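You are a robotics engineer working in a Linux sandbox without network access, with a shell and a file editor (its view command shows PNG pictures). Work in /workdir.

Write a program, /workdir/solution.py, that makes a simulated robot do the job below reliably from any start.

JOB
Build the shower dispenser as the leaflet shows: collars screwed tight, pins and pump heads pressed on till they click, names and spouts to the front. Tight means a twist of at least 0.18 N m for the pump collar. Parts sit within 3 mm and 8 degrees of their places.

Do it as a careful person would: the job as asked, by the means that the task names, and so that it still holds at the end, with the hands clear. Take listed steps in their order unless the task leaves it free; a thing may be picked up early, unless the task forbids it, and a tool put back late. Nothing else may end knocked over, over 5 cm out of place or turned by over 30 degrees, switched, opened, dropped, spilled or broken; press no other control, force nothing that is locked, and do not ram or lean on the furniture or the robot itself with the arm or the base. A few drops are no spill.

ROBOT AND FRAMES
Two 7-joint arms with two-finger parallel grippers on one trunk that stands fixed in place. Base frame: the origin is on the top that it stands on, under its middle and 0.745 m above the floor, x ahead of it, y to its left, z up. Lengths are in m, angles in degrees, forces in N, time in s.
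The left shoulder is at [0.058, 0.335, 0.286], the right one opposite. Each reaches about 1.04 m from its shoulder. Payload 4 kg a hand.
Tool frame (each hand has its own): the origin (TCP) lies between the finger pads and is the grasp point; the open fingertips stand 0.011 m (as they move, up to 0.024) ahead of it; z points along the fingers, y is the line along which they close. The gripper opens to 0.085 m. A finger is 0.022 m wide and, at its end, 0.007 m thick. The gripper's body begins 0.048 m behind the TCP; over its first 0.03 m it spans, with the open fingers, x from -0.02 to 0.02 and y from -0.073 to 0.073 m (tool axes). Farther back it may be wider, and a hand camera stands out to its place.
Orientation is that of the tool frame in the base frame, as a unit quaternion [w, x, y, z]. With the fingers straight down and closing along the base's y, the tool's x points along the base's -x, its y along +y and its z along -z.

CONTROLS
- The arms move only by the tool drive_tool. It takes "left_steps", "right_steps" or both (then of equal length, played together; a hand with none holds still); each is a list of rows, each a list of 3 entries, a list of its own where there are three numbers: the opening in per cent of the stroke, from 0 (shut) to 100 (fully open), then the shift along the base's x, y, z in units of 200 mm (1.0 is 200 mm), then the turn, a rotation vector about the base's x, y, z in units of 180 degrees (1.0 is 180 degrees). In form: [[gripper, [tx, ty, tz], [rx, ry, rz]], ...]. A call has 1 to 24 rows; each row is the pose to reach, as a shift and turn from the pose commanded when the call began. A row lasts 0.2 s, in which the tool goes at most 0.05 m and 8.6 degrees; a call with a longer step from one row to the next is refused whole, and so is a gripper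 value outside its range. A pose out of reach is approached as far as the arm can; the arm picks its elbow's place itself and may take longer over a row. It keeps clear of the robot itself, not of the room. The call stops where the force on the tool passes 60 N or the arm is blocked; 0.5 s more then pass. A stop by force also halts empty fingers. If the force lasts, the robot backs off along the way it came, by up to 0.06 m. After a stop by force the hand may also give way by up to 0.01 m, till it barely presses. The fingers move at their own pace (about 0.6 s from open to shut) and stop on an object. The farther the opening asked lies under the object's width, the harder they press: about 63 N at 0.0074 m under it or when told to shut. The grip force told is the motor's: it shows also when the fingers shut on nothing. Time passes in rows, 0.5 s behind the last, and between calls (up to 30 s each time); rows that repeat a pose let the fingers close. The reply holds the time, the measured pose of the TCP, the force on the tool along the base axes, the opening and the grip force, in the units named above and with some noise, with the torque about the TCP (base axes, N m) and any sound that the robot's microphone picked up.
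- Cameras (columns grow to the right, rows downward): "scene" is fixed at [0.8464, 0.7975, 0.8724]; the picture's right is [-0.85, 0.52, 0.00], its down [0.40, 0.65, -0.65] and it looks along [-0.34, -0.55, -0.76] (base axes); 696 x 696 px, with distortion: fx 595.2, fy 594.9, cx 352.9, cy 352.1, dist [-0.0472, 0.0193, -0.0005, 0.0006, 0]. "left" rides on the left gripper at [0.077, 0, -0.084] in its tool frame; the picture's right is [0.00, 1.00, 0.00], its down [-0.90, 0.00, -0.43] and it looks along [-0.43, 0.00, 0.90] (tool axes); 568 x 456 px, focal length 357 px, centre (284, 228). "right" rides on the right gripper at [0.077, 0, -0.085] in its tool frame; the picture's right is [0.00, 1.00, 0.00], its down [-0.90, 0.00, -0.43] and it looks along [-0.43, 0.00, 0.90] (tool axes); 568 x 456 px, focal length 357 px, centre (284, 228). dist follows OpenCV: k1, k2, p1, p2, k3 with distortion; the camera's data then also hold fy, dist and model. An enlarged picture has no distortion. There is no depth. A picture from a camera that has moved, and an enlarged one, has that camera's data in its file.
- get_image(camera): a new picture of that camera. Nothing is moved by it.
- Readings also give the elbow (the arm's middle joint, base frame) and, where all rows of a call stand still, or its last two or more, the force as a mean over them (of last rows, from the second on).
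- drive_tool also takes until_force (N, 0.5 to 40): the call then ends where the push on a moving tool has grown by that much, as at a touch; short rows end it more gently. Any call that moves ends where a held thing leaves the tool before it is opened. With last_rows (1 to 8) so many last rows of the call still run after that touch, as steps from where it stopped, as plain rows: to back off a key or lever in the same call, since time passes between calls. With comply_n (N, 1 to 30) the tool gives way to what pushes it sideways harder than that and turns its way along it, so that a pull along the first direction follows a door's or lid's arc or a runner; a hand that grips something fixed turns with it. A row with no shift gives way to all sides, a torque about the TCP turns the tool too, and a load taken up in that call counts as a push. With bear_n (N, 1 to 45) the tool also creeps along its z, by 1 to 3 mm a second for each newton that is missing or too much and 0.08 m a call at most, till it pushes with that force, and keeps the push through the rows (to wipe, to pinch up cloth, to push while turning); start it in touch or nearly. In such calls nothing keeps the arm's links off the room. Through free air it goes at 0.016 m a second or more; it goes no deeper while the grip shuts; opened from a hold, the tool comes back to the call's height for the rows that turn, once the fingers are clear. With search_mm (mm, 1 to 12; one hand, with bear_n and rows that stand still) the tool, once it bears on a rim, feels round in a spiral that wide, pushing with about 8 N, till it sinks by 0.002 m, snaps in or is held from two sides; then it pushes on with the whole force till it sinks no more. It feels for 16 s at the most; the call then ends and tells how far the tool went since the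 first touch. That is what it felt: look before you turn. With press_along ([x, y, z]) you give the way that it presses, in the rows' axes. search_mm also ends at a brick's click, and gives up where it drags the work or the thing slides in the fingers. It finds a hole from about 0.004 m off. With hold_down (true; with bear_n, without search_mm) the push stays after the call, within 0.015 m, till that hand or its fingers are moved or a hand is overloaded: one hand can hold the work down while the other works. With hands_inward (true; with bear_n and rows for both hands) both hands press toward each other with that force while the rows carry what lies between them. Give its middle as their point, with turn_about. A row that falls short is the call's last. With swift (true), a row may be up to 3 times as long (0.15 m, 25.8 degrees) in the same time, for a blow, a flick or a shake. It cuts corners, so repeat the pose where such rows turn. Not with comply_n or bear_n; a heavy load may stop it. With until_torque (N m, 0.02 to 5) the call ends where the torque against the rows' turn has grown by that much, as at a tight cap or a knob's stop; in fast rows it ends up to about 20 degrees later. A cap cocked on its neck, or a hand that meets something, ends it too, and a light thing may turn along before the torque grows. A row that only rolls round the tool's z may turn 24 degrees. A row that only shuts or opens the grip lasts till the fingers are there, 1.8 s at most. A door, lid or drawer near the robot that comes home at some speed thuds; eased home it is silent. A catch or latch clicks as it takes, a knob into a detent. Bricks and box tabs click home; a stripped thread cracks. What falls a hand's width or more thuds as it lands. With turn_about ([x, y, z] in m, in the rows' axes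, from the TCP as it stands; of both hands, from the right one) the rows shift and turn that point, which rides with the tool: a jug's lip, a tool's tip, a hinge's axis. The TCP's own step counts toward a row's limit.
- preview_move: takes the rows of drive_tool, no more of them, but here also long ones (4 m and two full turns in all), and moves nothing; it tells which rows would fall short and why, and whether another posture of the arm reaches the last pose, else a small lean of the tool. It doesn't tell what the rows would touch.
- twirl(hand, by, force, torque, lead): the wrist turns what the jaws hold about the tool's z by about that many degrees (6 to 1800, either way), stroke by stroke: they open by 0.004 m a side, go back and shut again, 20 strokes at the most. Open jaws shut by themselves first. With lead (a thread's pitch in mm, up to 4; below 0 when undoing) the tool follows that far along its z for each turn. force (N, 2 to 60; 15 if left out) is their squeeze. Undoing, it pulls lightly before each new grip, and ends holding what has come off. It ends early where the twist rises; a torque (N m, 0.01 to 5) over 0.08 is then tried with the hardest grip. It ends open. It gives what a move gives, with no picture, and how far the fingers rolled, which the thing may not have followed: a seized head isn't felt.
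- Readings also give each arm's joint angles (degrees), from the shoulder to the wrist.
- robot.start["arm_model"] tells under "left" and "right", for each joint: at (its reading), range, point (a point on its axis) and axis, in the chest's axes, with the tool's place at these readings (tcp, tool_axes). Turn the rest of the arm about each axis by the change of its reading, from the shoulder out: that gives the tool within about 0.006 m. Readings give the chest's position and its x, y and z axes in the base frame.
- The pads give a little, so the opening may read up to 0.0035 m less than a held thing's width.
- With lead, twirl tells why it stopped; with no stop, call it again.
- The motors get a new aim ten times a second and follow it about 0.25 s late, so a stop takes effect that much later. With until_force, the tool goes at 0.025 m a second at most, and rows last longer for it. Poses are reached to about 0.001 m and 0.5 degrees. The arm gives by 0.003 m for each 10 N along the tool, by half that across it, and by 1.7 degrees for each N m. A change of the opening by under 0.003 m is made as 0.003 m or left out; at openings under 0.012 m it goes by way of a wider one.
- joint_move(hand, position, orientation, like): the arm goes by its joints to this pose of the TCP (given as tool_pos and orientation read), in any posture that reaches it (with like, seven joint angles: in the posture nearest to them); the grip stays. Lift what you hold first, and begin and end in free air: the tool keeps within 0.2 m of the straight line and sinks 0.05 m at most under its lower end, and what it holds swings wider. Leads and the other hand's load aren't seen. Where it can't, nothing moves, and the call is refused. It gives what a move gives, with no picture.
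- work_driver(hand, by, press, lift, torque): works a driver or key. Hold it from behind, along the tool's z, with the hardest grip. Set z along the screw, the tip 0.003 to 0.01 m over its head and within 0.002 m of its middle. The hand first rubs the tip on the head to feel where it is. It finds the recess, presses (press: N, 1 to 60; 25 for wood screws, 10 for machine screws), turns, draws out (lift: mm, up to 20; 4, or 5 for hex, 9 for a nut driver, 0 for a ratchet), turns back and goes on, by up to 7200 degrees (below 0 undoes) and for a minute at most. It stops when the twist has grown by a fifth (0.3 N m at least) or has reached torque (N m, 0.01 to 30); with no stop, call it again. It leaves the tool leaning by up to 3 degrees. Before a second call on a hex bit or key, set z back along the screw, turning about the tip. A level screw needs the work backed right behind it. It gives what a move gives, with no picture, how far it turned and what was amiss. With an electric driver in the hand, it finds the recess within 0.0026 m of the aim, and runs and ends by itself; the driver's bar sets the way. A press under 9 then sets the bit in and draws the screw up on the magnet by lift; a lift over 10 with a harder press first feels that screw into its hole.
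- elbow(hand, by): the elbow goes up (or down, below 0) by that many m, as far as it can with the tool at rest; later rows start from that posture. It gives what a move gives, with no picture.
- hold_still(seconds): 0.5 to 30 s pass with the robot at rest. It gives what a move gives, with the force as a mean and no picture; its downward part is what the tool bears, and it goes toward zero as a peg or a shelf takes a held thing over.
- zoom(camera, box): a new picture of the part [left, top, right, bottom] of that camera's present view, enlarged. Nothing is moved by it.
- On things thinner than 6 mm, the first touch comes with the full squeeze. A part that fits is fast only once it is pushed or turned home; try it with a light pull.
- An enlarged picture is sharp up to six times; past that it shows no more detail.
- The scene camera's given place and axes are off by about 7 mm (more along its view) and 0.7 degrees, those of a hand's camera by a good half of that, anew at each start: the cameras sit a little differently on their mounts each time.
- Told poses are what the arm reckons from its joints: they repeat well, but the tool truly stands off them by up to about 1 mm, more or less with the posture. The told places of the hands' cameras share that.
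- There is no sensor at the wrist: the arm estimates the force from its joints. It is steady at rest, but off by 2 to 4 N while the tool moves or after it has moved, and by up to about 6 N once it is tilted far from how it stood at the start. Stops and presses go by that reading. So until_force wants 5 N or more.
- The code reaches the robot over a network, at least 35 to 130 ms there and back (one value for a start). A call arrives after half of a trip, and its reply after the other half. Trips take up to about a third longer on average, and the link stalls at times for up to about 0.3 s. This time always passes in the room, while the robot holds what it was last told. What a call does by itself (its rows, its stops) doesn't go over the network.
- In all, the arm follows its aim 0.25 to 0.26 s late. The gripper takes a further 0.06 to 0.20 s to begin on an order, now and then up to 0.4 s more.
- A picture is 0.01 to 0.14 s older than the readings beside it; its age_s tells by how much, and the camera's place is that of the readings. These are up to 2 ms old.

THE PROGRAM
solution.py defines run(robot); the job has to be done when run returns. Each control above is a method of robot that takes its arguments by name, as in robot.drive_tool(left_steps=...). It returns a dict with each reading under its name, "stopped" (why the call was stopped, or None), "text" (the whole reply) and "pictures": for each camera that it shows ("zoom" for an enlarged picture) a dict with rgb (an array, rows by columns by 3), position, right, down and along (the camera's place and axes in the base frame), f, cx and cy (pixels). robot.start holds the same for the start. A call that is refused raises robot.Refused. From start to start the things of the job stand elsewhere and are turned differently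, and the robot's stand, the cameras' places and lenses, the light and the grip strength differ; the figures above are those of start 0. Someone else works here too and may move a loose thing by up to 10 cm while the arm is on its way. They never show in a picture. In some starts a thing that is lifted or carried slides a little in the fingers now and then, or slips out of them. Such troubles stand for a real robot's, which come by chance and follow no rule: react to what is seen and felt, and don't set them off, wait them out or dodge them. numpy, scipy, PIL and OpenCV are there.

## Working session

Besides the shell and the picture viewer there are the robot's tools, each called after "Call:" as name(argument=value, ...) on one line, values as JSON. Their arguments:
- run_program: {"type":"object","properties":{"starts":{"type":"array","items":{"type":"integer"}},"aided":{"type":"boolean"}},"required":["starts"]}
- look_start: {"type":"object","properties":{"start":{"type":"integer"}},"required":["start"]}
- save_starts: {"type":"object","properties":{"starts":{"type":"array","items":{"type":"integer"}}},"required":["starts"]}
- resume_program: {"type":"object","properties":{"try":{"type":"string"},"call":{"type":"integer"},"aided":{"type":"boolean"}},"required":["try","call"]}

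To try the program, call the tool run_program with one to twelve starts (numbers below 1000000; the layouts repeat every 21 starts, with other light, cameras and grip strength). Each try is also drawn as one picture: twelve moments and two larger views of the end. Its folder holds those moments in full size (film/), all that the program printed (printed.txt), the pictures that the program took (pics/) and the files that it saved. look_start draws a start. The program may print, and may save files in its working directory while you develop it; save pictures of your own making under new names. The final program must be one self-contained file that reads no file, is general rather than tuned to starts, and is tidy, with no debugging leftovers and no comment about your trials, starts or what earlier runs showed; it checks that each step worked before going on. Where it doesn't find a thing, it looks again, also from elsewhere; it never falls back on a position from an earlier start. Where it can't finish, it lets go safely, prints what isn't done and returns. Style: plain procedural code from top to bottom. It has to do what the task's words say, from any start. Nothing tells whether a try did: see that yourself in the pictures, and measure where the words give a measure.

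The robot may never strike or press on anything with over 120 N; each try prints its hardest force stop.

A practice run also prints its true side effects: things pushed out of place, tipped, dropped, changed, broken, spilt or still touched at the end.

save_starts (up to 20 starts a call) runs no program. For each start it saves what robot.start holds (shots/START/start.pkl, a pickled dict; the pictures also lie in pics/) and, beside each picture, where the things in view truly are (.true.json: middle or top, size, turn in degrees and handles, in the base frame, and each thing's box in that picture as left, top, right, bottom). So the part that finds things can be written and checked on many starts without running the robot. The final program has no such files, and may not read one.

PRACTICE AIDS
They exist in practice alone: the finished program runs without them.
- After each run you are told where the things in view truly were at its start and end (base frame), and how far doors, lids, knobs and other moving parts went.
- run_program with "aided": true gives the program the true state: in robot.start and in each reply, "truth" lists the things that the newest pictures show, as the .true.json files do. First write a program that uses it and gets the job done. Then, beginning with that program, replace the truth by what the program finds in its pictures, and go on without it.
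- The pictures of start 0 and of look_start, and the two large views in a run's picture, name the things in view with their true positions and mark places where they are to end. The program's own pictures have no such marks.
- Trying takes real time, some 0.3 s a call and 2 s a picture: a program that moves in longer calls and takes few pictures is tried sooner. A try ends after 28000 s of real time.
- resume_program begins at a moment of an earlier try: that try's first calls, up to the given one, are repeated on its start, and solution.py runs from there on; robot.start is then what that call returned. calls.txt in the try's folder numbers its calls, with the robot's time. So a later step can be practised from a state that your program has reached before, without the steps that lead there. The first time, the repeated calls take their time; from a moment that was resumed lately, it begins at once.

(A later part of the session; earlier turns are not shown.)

View /workdir/leaf.png

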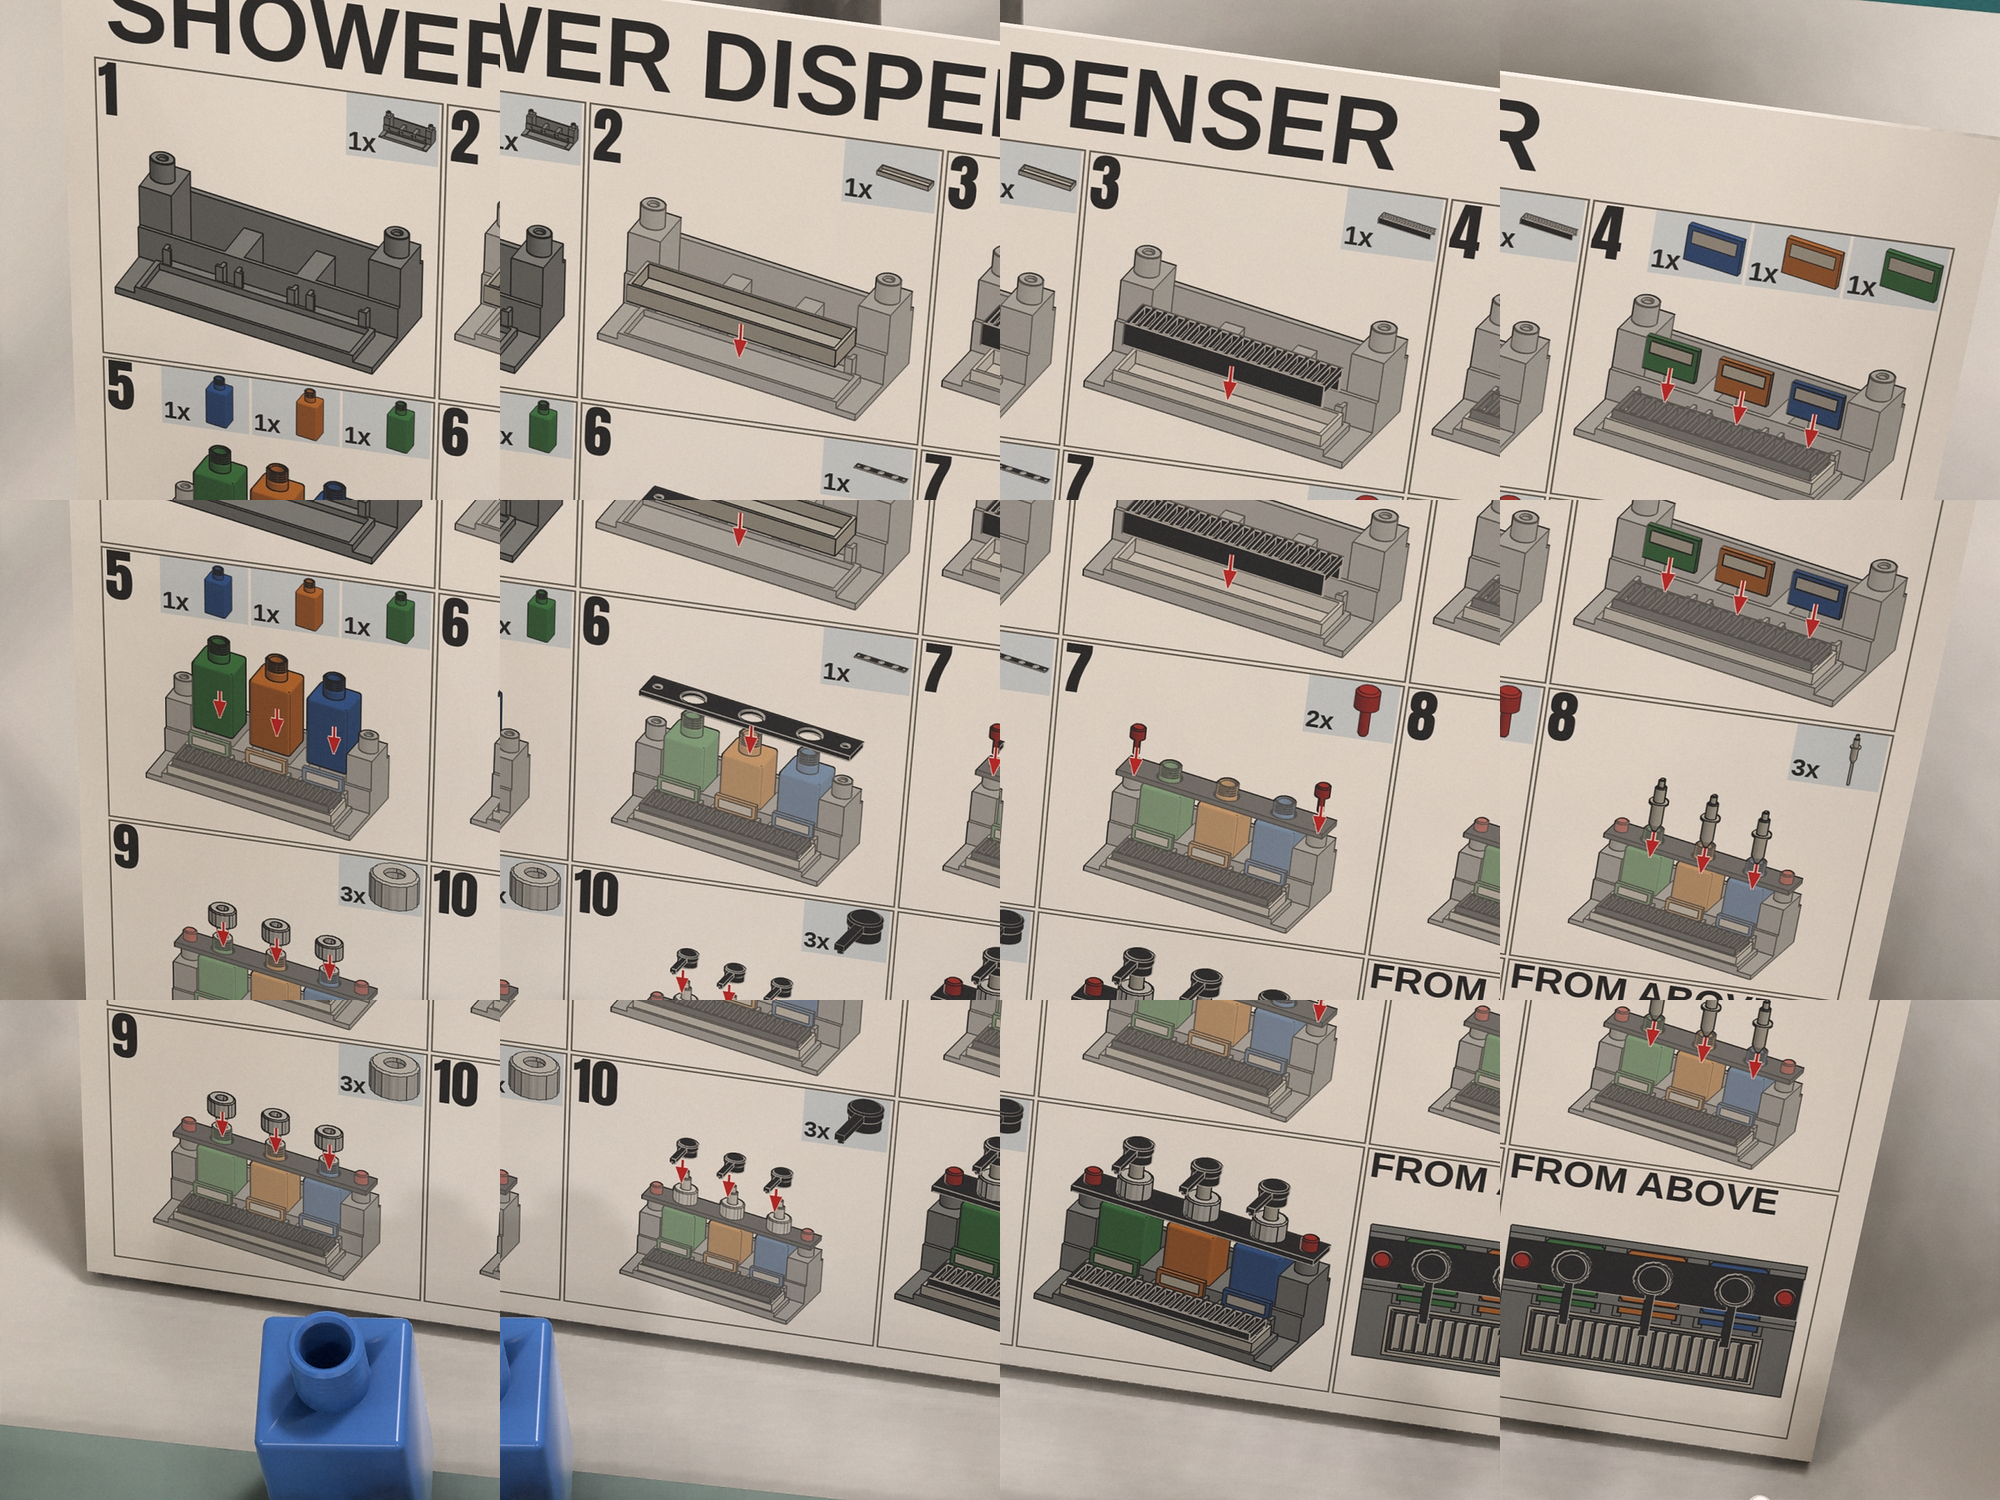

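```bash
mkdir -p /workdir/dev; cd /workdir
cat > dev/mini.py <<'E'
import numpy as np, pickle, time
from scipy.spatial.transform import Rotation as Ro
S={}
def down(yaw,tilt=0):
    return Ro.from_euler('z',yaw,degrees=True).as_matrix()@np.diag([-1.,1,-1])@Ro.from_euler('y',tilt,degrees=True).as_matrix()
def pose(h):
    r=S['r'];q=r[h+'_orientation']
    return np.array(r[h+'_tool_pos']),Ro.from_quat([q[1],q[2],q[3],q[0]]).as_matrix()
def go(h,p,R,g=100,**kw):
    for it in range(4):
        p0,R0=pose(h);d=np.array(p)-p0;w=Ro.from_matrix(R@R0.T).as_rotvec()
        n=int(max(np.linalg.norm(d)/.045,np.degrees(np.linalg.norm(w))/8))+1
        m=min(n,24)
        S['r']=S['robot'].drive_tool(**{h+'_steps':[[g,list(d*k/n/.2),list(w*k/n/np.pi)] for k in range(1,m+1)]},**kw)
        if S['r']['stopped']: print('stopped',S['r']['stopped']);break
        if n<=24:break
def shot(h,name,boxes=()):
    out=[]
    for b in [None]+list(boxes):
        r=S['robot'].get_image(camera=h) if b is None else S['robot'].zoom(camera=h,box=list(b))
        out.append(r['pictures'][h if b is None else 'zoom'])
    pickle.dump(dict(pics=out,r={k:v for k,v in S['r'].items() if k!='pictures'},hand=h),open(name+'.pkl','wb'))
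def aim(h,t,yaw,dist,tilt=0,g=100):
    R=down(yaw,tilt);al=R@np.array([-.43,0,.903]);c=R@np.array([.077,0,-.084])
    go(h,np.array(t)-al*dist-c,R,g)
E
cat dev/mini.py > solution.py; cat >> solution.py <<'E'
def run(robot):
    S['robot']=robot;S['r']=robot.start
    h='left'
    Q=[(0,0,284,228),(284,0,568,228),(0,150,284,378),(284,150,568,378)]
    C=[(189,152,379,304)]
    go(h,[.5,.45,.3],down(-90))
    print(S['r']['text'])
    for k,yaw in enumerate([-90,-135,-180,-225,-270]):
        aim(h,[.47,.26,.05],yaw,.27);shot(h,'base%d'%k,Q);print(S['r']['left_joint angles'])
    aim(h,[.47,.26,.05],-180,.27)
    aim(h,[.48,.26,.05],-180,.2,-20);shot(h,'base5',Q)
    aim(h,[.48,.26,.05],-180,.25,25);shot(h,'base6',Q)
    for g in (100,60,30,0):
        go(h,[.7,.5,.2],down(-180),g); go(h,[.7,.5,.2],down(-180),g);go(h,[.7,.5,.2],down(-180),g)
        shot(h,'fing%d'%g,[(0,228,284,456),(284,228,568,456),(142,228,426,456)])
    for n,t in dict(pump=[.4,.517,.11],collar=[.465,.517,.03],head=[.55,.517,.02],pin=[.61,.475,.03],bar=[.59,.26,.03],trough=[.468,0,.02],grid=[.572,-.016,.03],plate=[.605,.085,.03],bottle=[.4,.085,.1]).items():
        for k,(yaw,tilt) in enumerate([(-180,-25),(-135,0),(-90,20)] if n!='plate' else [(-180,-25),(-135,0),(-90,0)]):
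            p,R=pose(h);go(h,[p[0],p[1],max(p[2],.2)],R)
            aim(h,t,yaw,.29 if t[2]<.05 else .22,tilt);shot(h,'%s%d'%(n,k),C if n not in('bar','trough','grid') else [(130,100,438,356)])
E
```

```text
(no output)
```

Call:
run_program(starts=[0])

```text
start 0: the program ran to its end; ended at 142 s after 180 calls; force stops 0; side effects: none; picture: runs/005_start0/film.png
truly, at the start (base frame, m): refill bottle middle [0.4, 0.018, 0.064], turned 21.0 degrees; name plate middle [0.605, -0.079, 0.027], turned 90.0 degrees; dosing pump middle [0.4, 0.435, 0.078], turned 90.0 degrees; refill bottle middle [0.427, -0.202, 0.022], turned -21.0 degrees; name plate middle [0.605, 0.085, 0.027], turned 90.0 degrees; dosing pump middle [0.4, 0.517, 0.078], turned 90.0 degrees; refill bottle middle [0.4, 0.085, 0.064], turned 90.0 degrees; name plate middle [0.605, 0.003, 0.027], turned 90.0 degrees; dosing pump middle [0.4, 0.599, 0.078], turned 90.0 degrees; locking bar middle [0.59, 0.26, 0.025], turned 90.0 degrees; drip trough middle [0.468, 0.0, 0.02], turned 90.0 degrees; drip grid middle [0.572, -0.016, 0.023], turned -90.0 degrees; pump collar middle [0.482, 0.44, 0.022], turned -175.0 degrees; pump head middle [0.544, 0.435, 0.021], turned 90.0 degrees; pump collar middle [0.465, 0.517, 0.022], turned 90.0 degrees; pump head middle [0.544, 0.517, 0.021], turned 90.0 degrees
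truly, at the end (base frame, m): refill bottle middle [0.4, 0.018, 0.064], turned 21.0 degrees; name plate middle [0.605, -0.079, 0.027], turned 90.0 degrees; dosing pump middle [0.4, 0.435, 0.078], turned 90.0 degrees; refill bottle middle [0.427, -0.202, 0.022], turned -21.0 degrees; name plate middle [0.605, 0.085, 0.027], turned 90.0 degrees; dosing pump middle [0.4, 0.517, 0.078], turned 90.0 degrees; refill bottle middle [0.4, 0.085, 0.064], turned 90.0 degrees; name plate middle [0.605, 0.003, 0.027], turned 90.0 degrees; dosing pump middle [0.4, 0.599, 0.078], turned 90.0 degrees; locking bar middle [0.59, 0.26, 0.025], turned 90.0 degrees; drip trough middle [0.468, 0.0, 0.02], turned 90.0 degrees; drip grid middle [0.572, -0.016, 0.023], turned -90.0 degrees; pump collar middle [0.482, 0.44, 0.022], turned -175.0 degrees; pump head middle [0.544, 0.435, 0.021], turned 90.0 degrees; pump collar middle [0.465, 0.517, 0.022], turned 90.0 degrees; pump head middle [0.544, 0.517, 0.021], turned 90.0 degrees
time_s: 3.0
left_tool_pos: [0.5005, 0.4499, 0.3003]
left_orientation: [-0.002, 0.708, 0.706, 0.0]
left_ft_force: [-0.1, -1.8, 0.5]
left_moment: [0.16, -0.03, 0.08]
left_gripper_width: 0.0851
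left_gripper_force: 0.0
left_joint angles: [-16.3, 21.0, -1.6, 81.6, 0.8, 77.5, -75.1]
left_elbow: [0.203, 0.378, 0.6789]
right_tool_pos: [0.4997, -0.3359, 0.2447]
right_orientation: [0.002, 0.0, 1.0, 0.0]
right_ft_force: [0.0, 0.1, 0.2]
right_moment: [-0.02, -0.01, 0.0]
right_gripper_width: 0.0851
right_gripper_force: 0.0
right_joint angles: [-38.4, 33.1, -60.2, 91.1, 29.7, 73.2, 153.4]
right_elbow: [0.2309, -0.476, 0.6409]
left joints allow a turn about the tool's z of: [300.0, -110.0]
chest position: [0.0003, 0.0, 0.2857]
chest axes: [[1.0, 0.0, 0.0], [0.0, 1.0, 0.0], [0.0, 0.0, 1.0]]
[-1.4, 20.0, -7.0, 101.3, 2.5, 58.8, -96.6]
[-5.7, 24.2, -15.9, 95.9, 7.4, 60.9, -57.7]
[-9.9, 27.8, -27.9, 92.3, 14.3, 63.5, -21.6]
[-13.1, 29.5, -38.7, 93.5, 20.1, 64.2, 14.2]
[-20.1, 30.8, -52.3, 97.6, 26.3, 64.9, 50.1]
```

```bash
cd /workdir; ls runs; tail -n 22 runs/*5_start0/printed.txt
```

```text
001_start0
004_start9
005_start0
left_ft_force: [-0.1, -1.8, 0.5]
left_moment: [0.16, -0.03, 0.08]
left_gripper_width: 0.0851
left_gripper_force: 0.0
left_joint angles: [-16.3, 21.0, -1.6, 81.6, 0.8, 77.5, -75.1]
left_elbow: [0.203, 0.378, 0.6789]
right_tool_pos: [0.4997, -0.3359, 0.2447]
right_orientation: [0.002, 0.0, 1.0, 0.0]
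right_ft_force: [0.0, 0.1, 0.2]
right_moment: [-0.02, -0.01, 0.0]
right_gripper_width: 0.0851
right_gripper_force: 0.0
right_joint angles: [-38.4, 33.1, -60.2, 91.1, 29.7, 73.2, 153.4]
right_elbow: [0.2309, -0.476, 0.6409]
left joints allow a turn about the tool's z of: [300.0, -110.0]
chest position: [0.0003, 0.0, 0.2857]
chest axes: [[1.0, 0.0, 0.0], [0.0, 1.0, 0.0], [0.0, 0.0, 1.0]]
[-1.4, 20.0, -7.0, 101.3, 2.5, 58.8, -96.6]
[-5.7, 24.2, -15.9, 95.9, 7.4, 60.9, -57.7]
[-9.9, 27.8, -27.9, 92.3, 14.3, 63.5, -21.6]
[-13.1, 29.5, -38.7, 93.5, 20.1, 64.2, 14.2]
[-20.1, 30.8, -52.3, 97.6, 26.3, 64.9, 50.1]
```

```bash
cd /workdir; cat > dev/mont.py <<'E'
import pickle,sys,numpy as np
from PIL import Image
def mont(ims,cols,out,scale=1):
    h=max(i.shape[0] for i in ims);w=max(i.shape[1] for i in ims)
    M=np.zeros((h*((len(ims)+cols-1)//cols),w*cols,3),'u1')
    for k,i in enumerate(ims): M[k//cols*h:k//cols*h+i.shape[0],k%cols*w:k%cols*w+i.shape[1]]=i
    im=Image.fromarray(M)
    if scale!=1: im=im.resize((int(im.width*scale),int(im.height*scale)),Image.LANCZOS)
    im.save(out)
if __name__=='__main__':
    d=sys.argv[1];ims=[]
    for a in sys.argv[3:]:
        n,k=a.split(':');ims.append(pickle.load(open(f'{d}/{n}.pkl','rb'))['pics'][int(k)]['rgb'])
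    mont(ims,int(sys.argv[2]),'/workdir/m.png')
E
python3 dev/mont.py runs/005_start0 3 base0:0 base1:0 base2:0 base4:0 base5:0 base6:0 fing100:0 fing60:0 fing0:0
```

```text
(no output)
```

View /workdir/m.png

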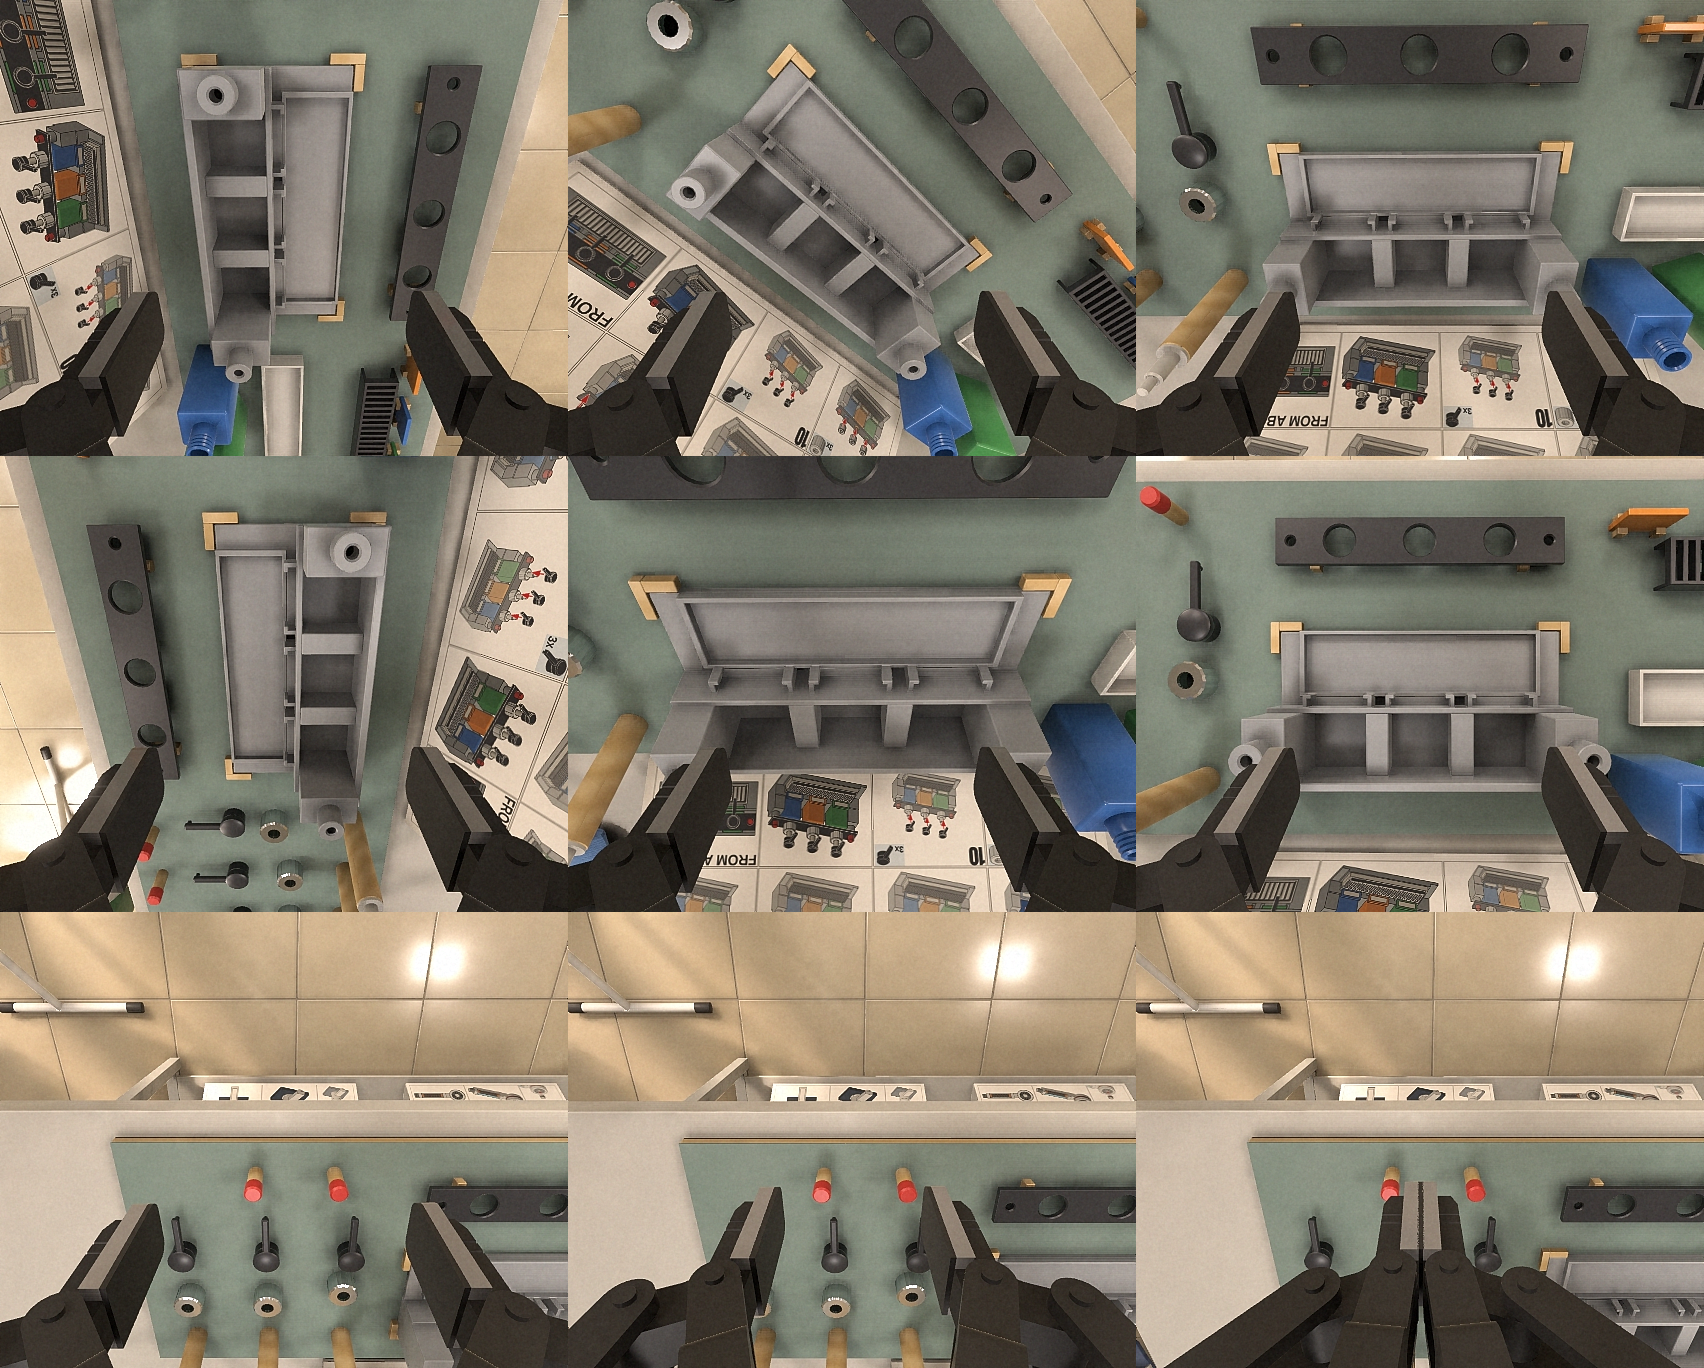

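```bash
cd /workdir; python3 dev/mont.py runs/005_start0 4 pump0:1 pump2:1 collar0:1 collar2:1 head0:1 head1:1 head2:1 pin0:1 plate0:1 plate1:1 plate2:1 bottle0:1 ; python3 -c "
from PIL import Image
im=Image.open('/workdir/m.png'); im.resize((im.width*3//4,im.height*3//4),Image.LANCZOS).save('/workdir/m1.png')"; python3 dev/mont.py runs/005_start0 3 trough0:1 grid0:1 bar0:1 trough2:1 grid1:1 bottle2:1
```

```text
(no output)
```

View /workdir/m1.png

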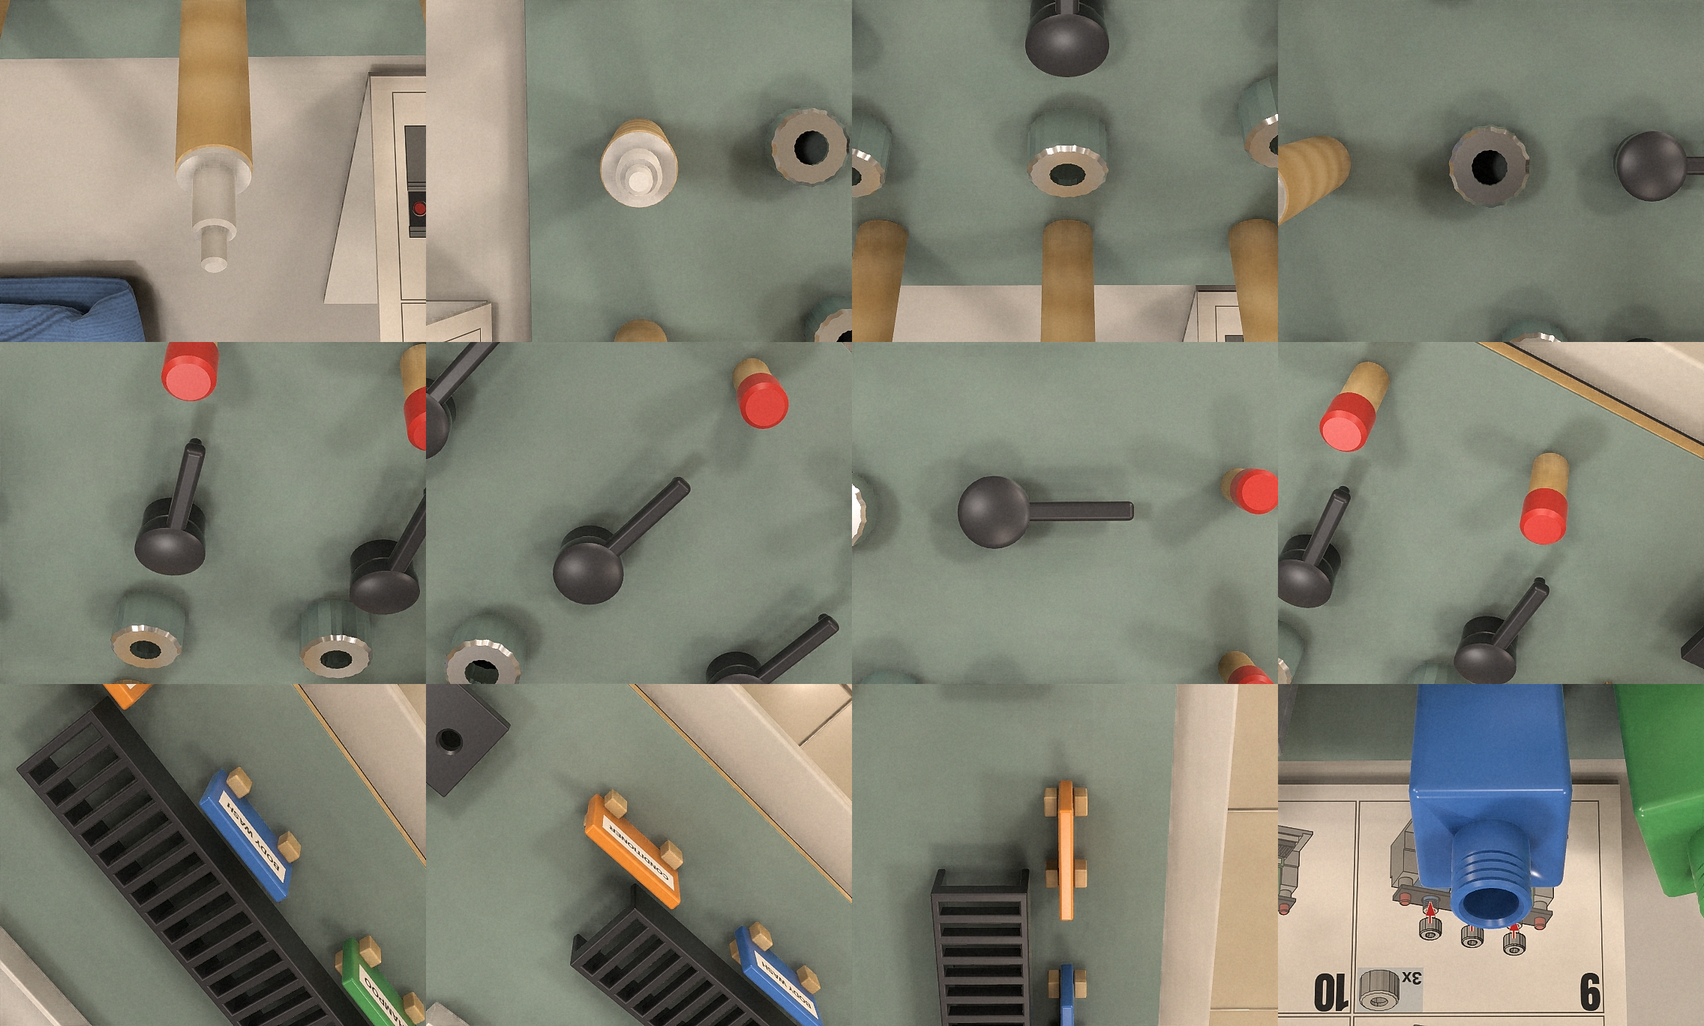

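View /workdir/m.png

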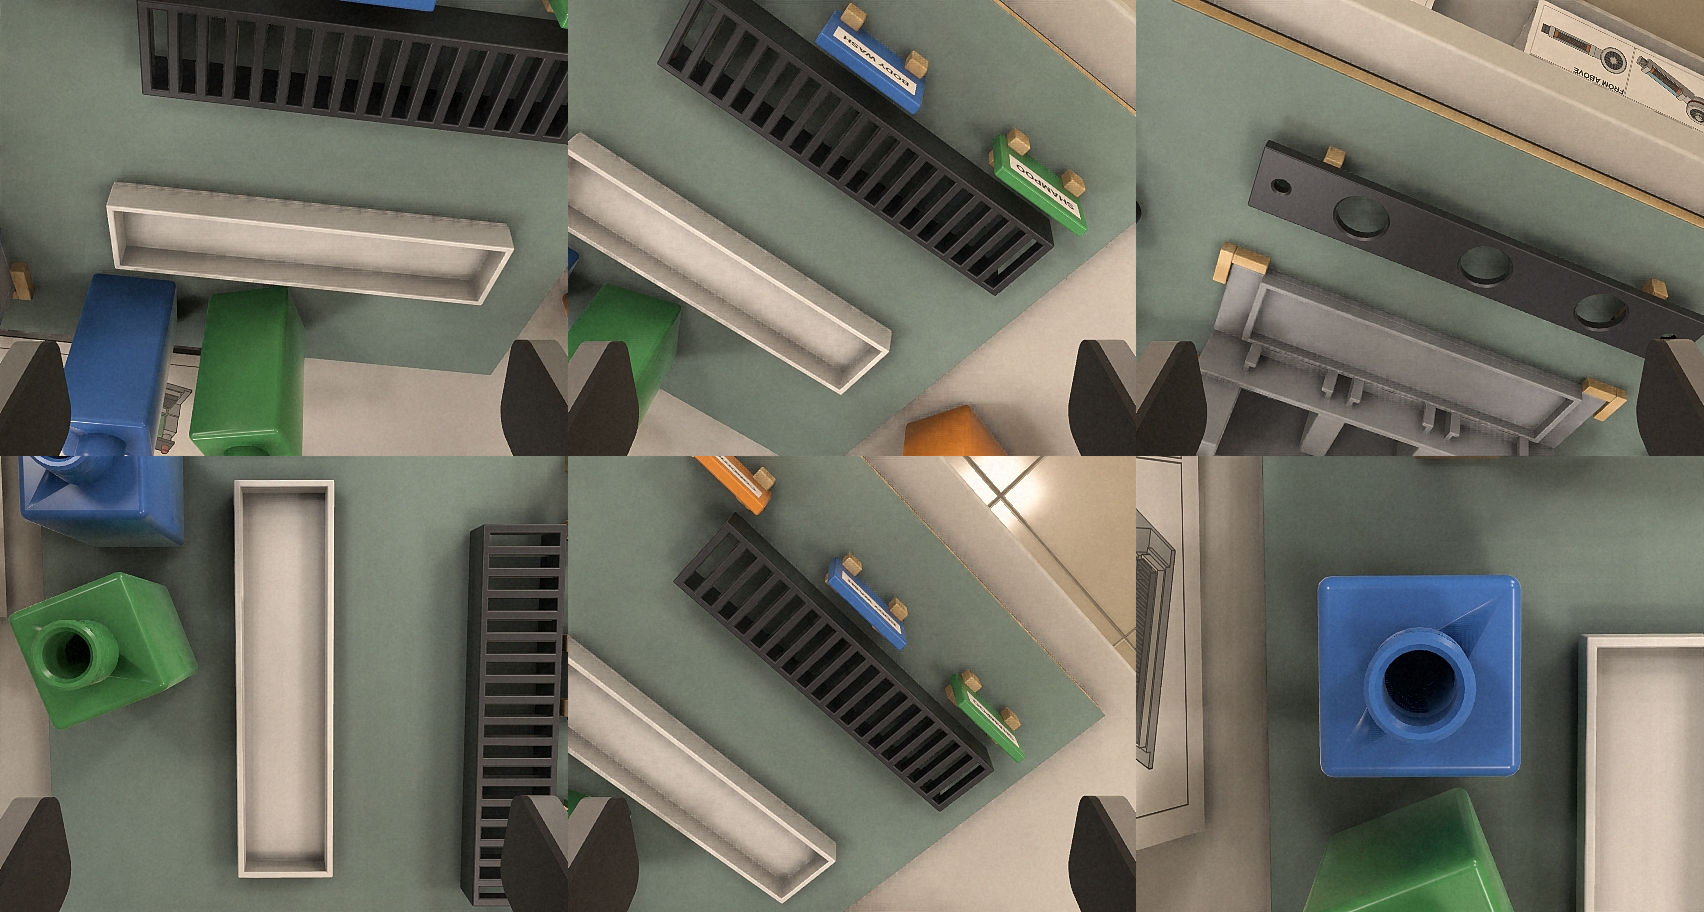

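```bash
cd /workdir; python3 dev/mont.py runs/005_start0 3 base0:1 base0:2 base1:1 base5:1 base6:3 fing100:1
```

```text
(no output)
```

View /workdir/m.png

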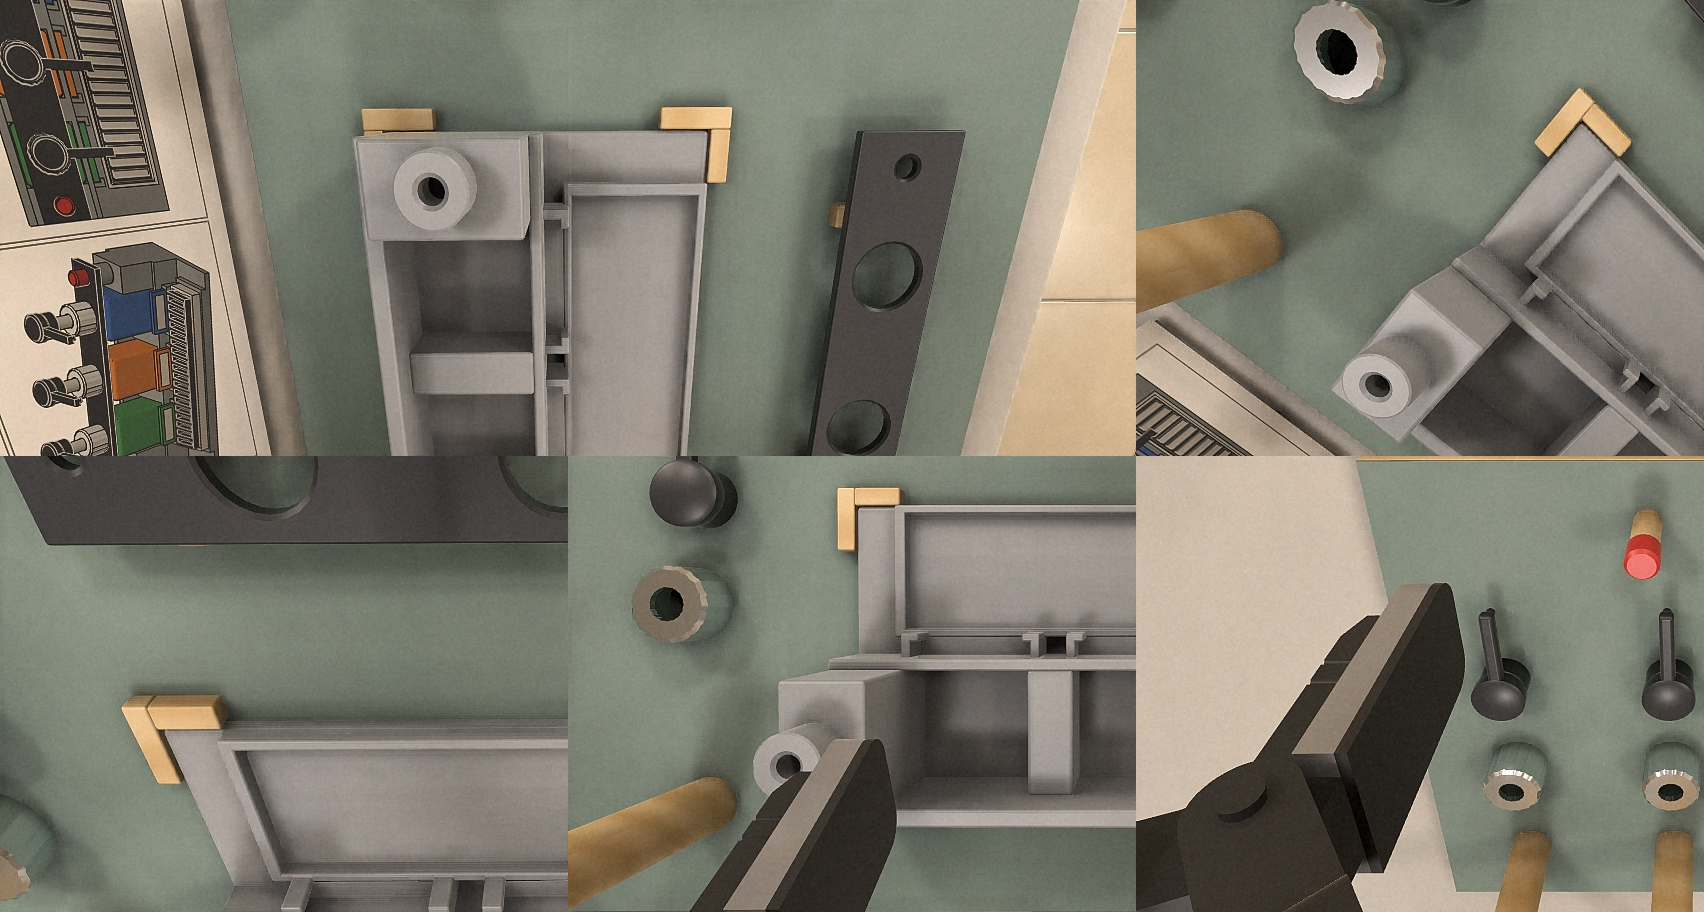

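```bash
cd /workdir; cat > dev/ba.py <<'E'
import pickle,glob,sys,numpy as np,cv2
from scipy.spatial.transform import Rotation as Ro
from scipy.optimize import least_squares
d=sys.argv[1]
V=[];M=[]
sift=cv2.SIFT_create(3000,contrastThreshold=.02)
def axes(p):
    R=np.array([p['right'],p['down'],p['along']]).T;u,s,vt=np.linalg.svd(R);return u@vt
for fn in sorted(glob.glob(d+'/*.pkl')):
    D=pickle.load(open(fn,'rb'));h=D['hand'];q=D['r'][h+'_orientation'];Rt=Ro.from_quat([*q[1:],q[0]]).as_matrix()
    p=D['pics'][0];M.append(np.r_[Rt.T@(p['position']-D['r'][h+'_tool_pos']),Ro.from_matrix(Rt.T@axes(p)).as_euler('zyx',degrees=True)])
    if 'fing' in fn: continue
    X=[];De=[]
    for p in D['pics']:
        k,de=sift.detectAndCompute(cv2.cvtColor(p['rgb'],cv2.COLOR_RGB2GRAY),None)
        if de is None: continue
        x=(np.array([a.pt for a in k])-.25+.5-[p['cx'],p['cy']])/p['f'];X.append(x);De.append(de)
    V.append((np.array(p['position']),axes(p),np.vstack(X),np.vstack(De)))
print('mount',np.mean(M,0).round(5),np.std(M,0).round(5))
bf=cv2.BFMatcher();L=[]
for i in range(len(V)):
    for j in range(i):
        m=[a for a,b in bf.knnMatch(V[i][3],V[j][3],k=2) if a.distance<.6*b.distance]
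        for a in m: L.append((i,j,*V[i][2][a.queryIdx],*V[j][2][a.trainIdx]))
L=np.array(L);I=L[:,0].astype(int);J=L[:,1].astype(int)
C=np.array([v[0] for v in V]);R=np.array([v[1] for v in V])
def tri(x):
    Rr=R@Ro.from_rotvec(x[3:6]).as_matrix();Cc=C+R@x[:3]
    a=np.einsum('nij,nj->ni',Rr[I],np.c_[L[:,2:4]/(1+x[6]),np.ones(len(L))]);b=np.einsum('nij,nj->ni',Rr[J],np.c_[L[:,4:6]/(1+x[6]),np.ones(len(L))])
    a/=np.linalg.norm(a,axis=1)[:,None];b/=np.linalg.norm(b,axis=1)[:,None]
    n=np.cross(a,b);nn=np.linalg.norm(n,axis=1);B=Cc[J]-Cc[I]
    t=np.einsum('ni,ni->n',np.cross(B,b),n)/nn**2
    return np.einsum('ni,ni->n',B,n)/nn*1e3,Cc[I]+a*t[:,None],nn
e,P,nn=tri(np.zeros(7));ok=(abs(e)<12)&(P[:,2]>-.02)&(P[:,2]<.2)&(nn>.15)&(np.linalg.norm(P-C[I],axis=1)>.16)
L=L[ok];I=I[ok];J=J[ok];print(len(L))
x=np.zeros(7)
for s in (2,.5,.2):
    x=least_squares(lambda x:tri(x)[0],x,loss='cauchy',f_scale=s,x_scale=1e-3).x
    e,P,nn=tri(x);print((x[:3]*1e3).round(2),np.degrees(x[3:6]).round(3),x[6].round(5),np.median(abs(e)))
np.save(d+'/he.npy',x)
print(np.histogram(P[abs(e)<.3,2]*1e3,np.arange(-3,45,1))[0])
E
python3 dev/ba.py runs/005_start0
```

```text
mount [ 7.758000e-02  9.000000e-05 -8.473000e-02  9.001004e+01 -2.542207e+01
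  1.495000e-02] [0.00038 0.00063 0.00035 0.06389 0.04683 0.07276]
3001
[ 0.15 -1.08 -5.5 ] [-0.241 -0.138  0.203] 0.00403 0.33116327039149474
[-0.04 -1.02 -5.24] [-0.237 -0.106  0.198] 0.00352 0.3255297555788891
[-0.08 -1.01 -5.2 ] [-0.239 -0.097  0.195] 0.00355 0.32473544898715617
[ 0  0  1  0  0  0  0  0  2  0  1  1  4  4  6  6  8 10  3  7 20 38 48 40
 22 21 16 20  8 35 25 22 18 27 26 33 27 18 42 28 27 21 20 29 19 17 18]
```

```bash
cd /workdir; python3 - <<'E'
import pickle,glob,numpy as np
from scipy.spatial.transform import Rotation as Ro
np.set_printoptions(precision=2,suppress=True,linewidth=150)
for fn in sorted(glob.glob('runs/005_start0/*.pkl'))[:22]:
    D=pickle.load(open(fn,'rb'));h=D['hand'];q=D['r'][h+'_orientation'];Rt=Ro.from_quat([*q[1:],q[0]]).as_matrix()
    print(fn[16:],*[Rt.T@(p['position']-D['r'][h+'_tool_pos'])*1e3 for p in D['pics'][:4]],D['r'][h+'_gripper_width'])
E
cat runs/005_start0/calls.txt | sed -n 1,22p
```

```text
bar0.pkl [ 78.05  -0.86 -84.9 ] [ 78.09  -0.96 -84.9 ] 0.0851
bar1.pkl [ 77.55   0.5  -83.69] [ 77.76   0.28 -83.39] 0.0851
bar2.pkl [ 77.54   0.35 -84.09] [ 77.48   0.25 -84.22] 0.0851
base0.pkl [ 77.54   0.84 -84.63] [ 77.54   0.84 -84.63] [ 77.54   0.74 -84.63] [ 77.54   0.74 -84.53] 0.0851
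base1.pkl [ 78.13   0.31 -85.3 ] [ 78.28   0.31 -85.3 ] [ 78.28   0.31 -85.3 ] [ 78.28   0.31 -85.2 ] 0.0851
base2.pkl [ 77.7   -0.62 -84.8 ] [ 77.6   -0.72 -84.7 ] [ 77.5   -0.92 -84.6 ] [ 77.5   -0.92 -84.6 ] 0.0851
base3.pkl [ 76.8   -0.97 -84.76] [ 76.73  -1.04 -84.86] [ 76.73  -1.18 -84.86] [ 76.66  -1.26 -84.86] 0.0851
base4.pkl [ 76.52  -0.96 -84.89] [ 76.62  -1.06 -84.99] [ 76.62  -1.16 -84.99] [ 76.62  -1.26 -84.99] 0.0851
base5.pkl [ 77.36  -0.66 -84.73] [ 77.28  -0.86 -85.24] [ 77.19  -0.96 -85.2 ] [ 76.93  -0.76 -85.32] 0.0851
base6.pkl [ 77.92  -0.77 -84.44] [ 78.28  -0.77 -84.49] [ 78.15  -0.77 -84.44] [ 78.1   -0.67 -84.35] 0.0851
bottle0.pkl [ 77.44  -0.78 -85.28] [ 77.57  -0.98 -85.23] 0.0851
bottle1.pkl [ 78.02   0.27 -84.83] [ 78.02   0.41 -84.73] 0.0851
bottle2.pkl [ 77.19   0.99 -84.45] [ 77.34   1.09 -84.29] 0.0851
collar0.pkl [ 77.7    0.09 -84.61] [ 77.44  -0.11 -84.93] 0.0851
collar1.pkl [ 77.76   0.11 -84.69] [ 77.76   0.11 -84.69] 0.0851
collar2.pkl [ 77.5    0.76 -84.7 ] [ 77.53   0.86 -84.48] 0.0851
fing0.pkl [ 77.37  -0.59 -84.85] [ 77.37  -0.59 -84.85] [ 77.37  -0.49 -84.85] [ 77.37  -0.49 -84.85] 0.0
fing100.pkl [ 77.6   -0.59 -84.8 ] [ 77.6   -0.59 -84.7 ] [ 77.6   -0.59 -84.6 ] [ 77.6   -0.59 -84.5 ] 0.0851
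fing30.pkl [ 77.8   -0.49 -84.6 ] [ 77.8   -0.49 -84.7 ] [ 77.8   -0.49 -84.8 ] [ 77.8   -0.49 -84.9 ] 0.0251
fing60.pkl [ 78.2   -0.09 -84.9 ] [ 77.9    1.01 -83.7 ] [ 77.69   1.51 -83.3 ] [ 77.4    1.11 -84.2 ] 0.0512
grid0.pkl [ 77.78   0.19 -84.92] [ 77.66   0.23 -84.81] 0.0851
grid1.pkl [ 77.66   0.16 -85.4 ] [ 77.59   0.23 -85.4 ] 0.0851
1 3.0 s drive_tool
2 5.2 s drive_tool
3 5.3 s get_image
4 5.4 s zoom
5 5.5 s zoom
6 5.7 s zoom
7 5.8 s zoom
8 8.4 s drive_tool
9 8.5 s get_image
10 8.7 s zoom
11 8.8 s zoom
12 8.9 s zoom
13 9.1 s zoom
14 10.9 s drive_tool
15 11.0 s get_image
16 11.1 s zoom
17 11.3 s zoom
18 11.4 s zoom
19 11.6 s zoom
20 13.4 s drive_tool
21 13.5 s get_image
22 13.6 s zoom
```

```bash
cd /workdir; cat dev/mini.py > solution.py; cat >> solution.py <<'E'
def run(robot):
    S['robot']=robot;S['r']=robot.start
    h='left'
    np.set_printoptions(precision=2,suppress=True,linewidth=200)
    def watch(p,R,n=8,pics=False):
        for k in range(n):
            r=S['r'];a,Ra=pose(h)
            print('%.1f'%r['time_s'],(a-p)*1e3,np.degrees(Ro.from_matrix(Ra@R.T).as_rotvec()),r['left_ft_force'],r['left_joint angles'],end=' ')
            if pics:
                c=robot.zoom(camera=h,box=[0,0,50,50])['pictures']['zoom'];print(Ra.T@(c['position']-a)*1e3,end='')
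            print()
            S['r']=robot.hold_still(seconds=.5)
        print()
    p=np.array([.5,.45,.3]);R=down(-90)
    go(h,p,R);watch(p,R,8,True)
    p=np.array([.6,.3,.2]);R=down(-170)
    go(h,p,R);watch(p,R,8,True)
    p=np.array([.6,.3,.18])
    go(h,p,R);watch(p,R,4)
    for k in range(3):
        go(h,p,R);watch(p,R,3)
    for k in range(3):
        S['r']=robot.drive_tool(left_steps=[[100,[0,0.0015,0],[0,0,0]]]*2);watch(p,R,2)
    for g in (60,30):
        S['r']=robot.drive_tool(left_steps=[[g,[0,0,0],[0,0,0]]]);watch(p,R,4)
    t=time.time()
    for k in range(10): S['r']=robot.hold_still(seconds=.5)
    print(time.time()-t);t=time.time()
    for k in range(5): robot.zoom(camera=h,box=[0,0,50,50])
    print(time.time()-t);t=time.time()
    for k in range(4): go(h,p+[0,.2*(k%2),.1],R)
    print(time.time()-t);t=time.time()
    print(S['r']['text'])
E
```

```text
(no output)
```

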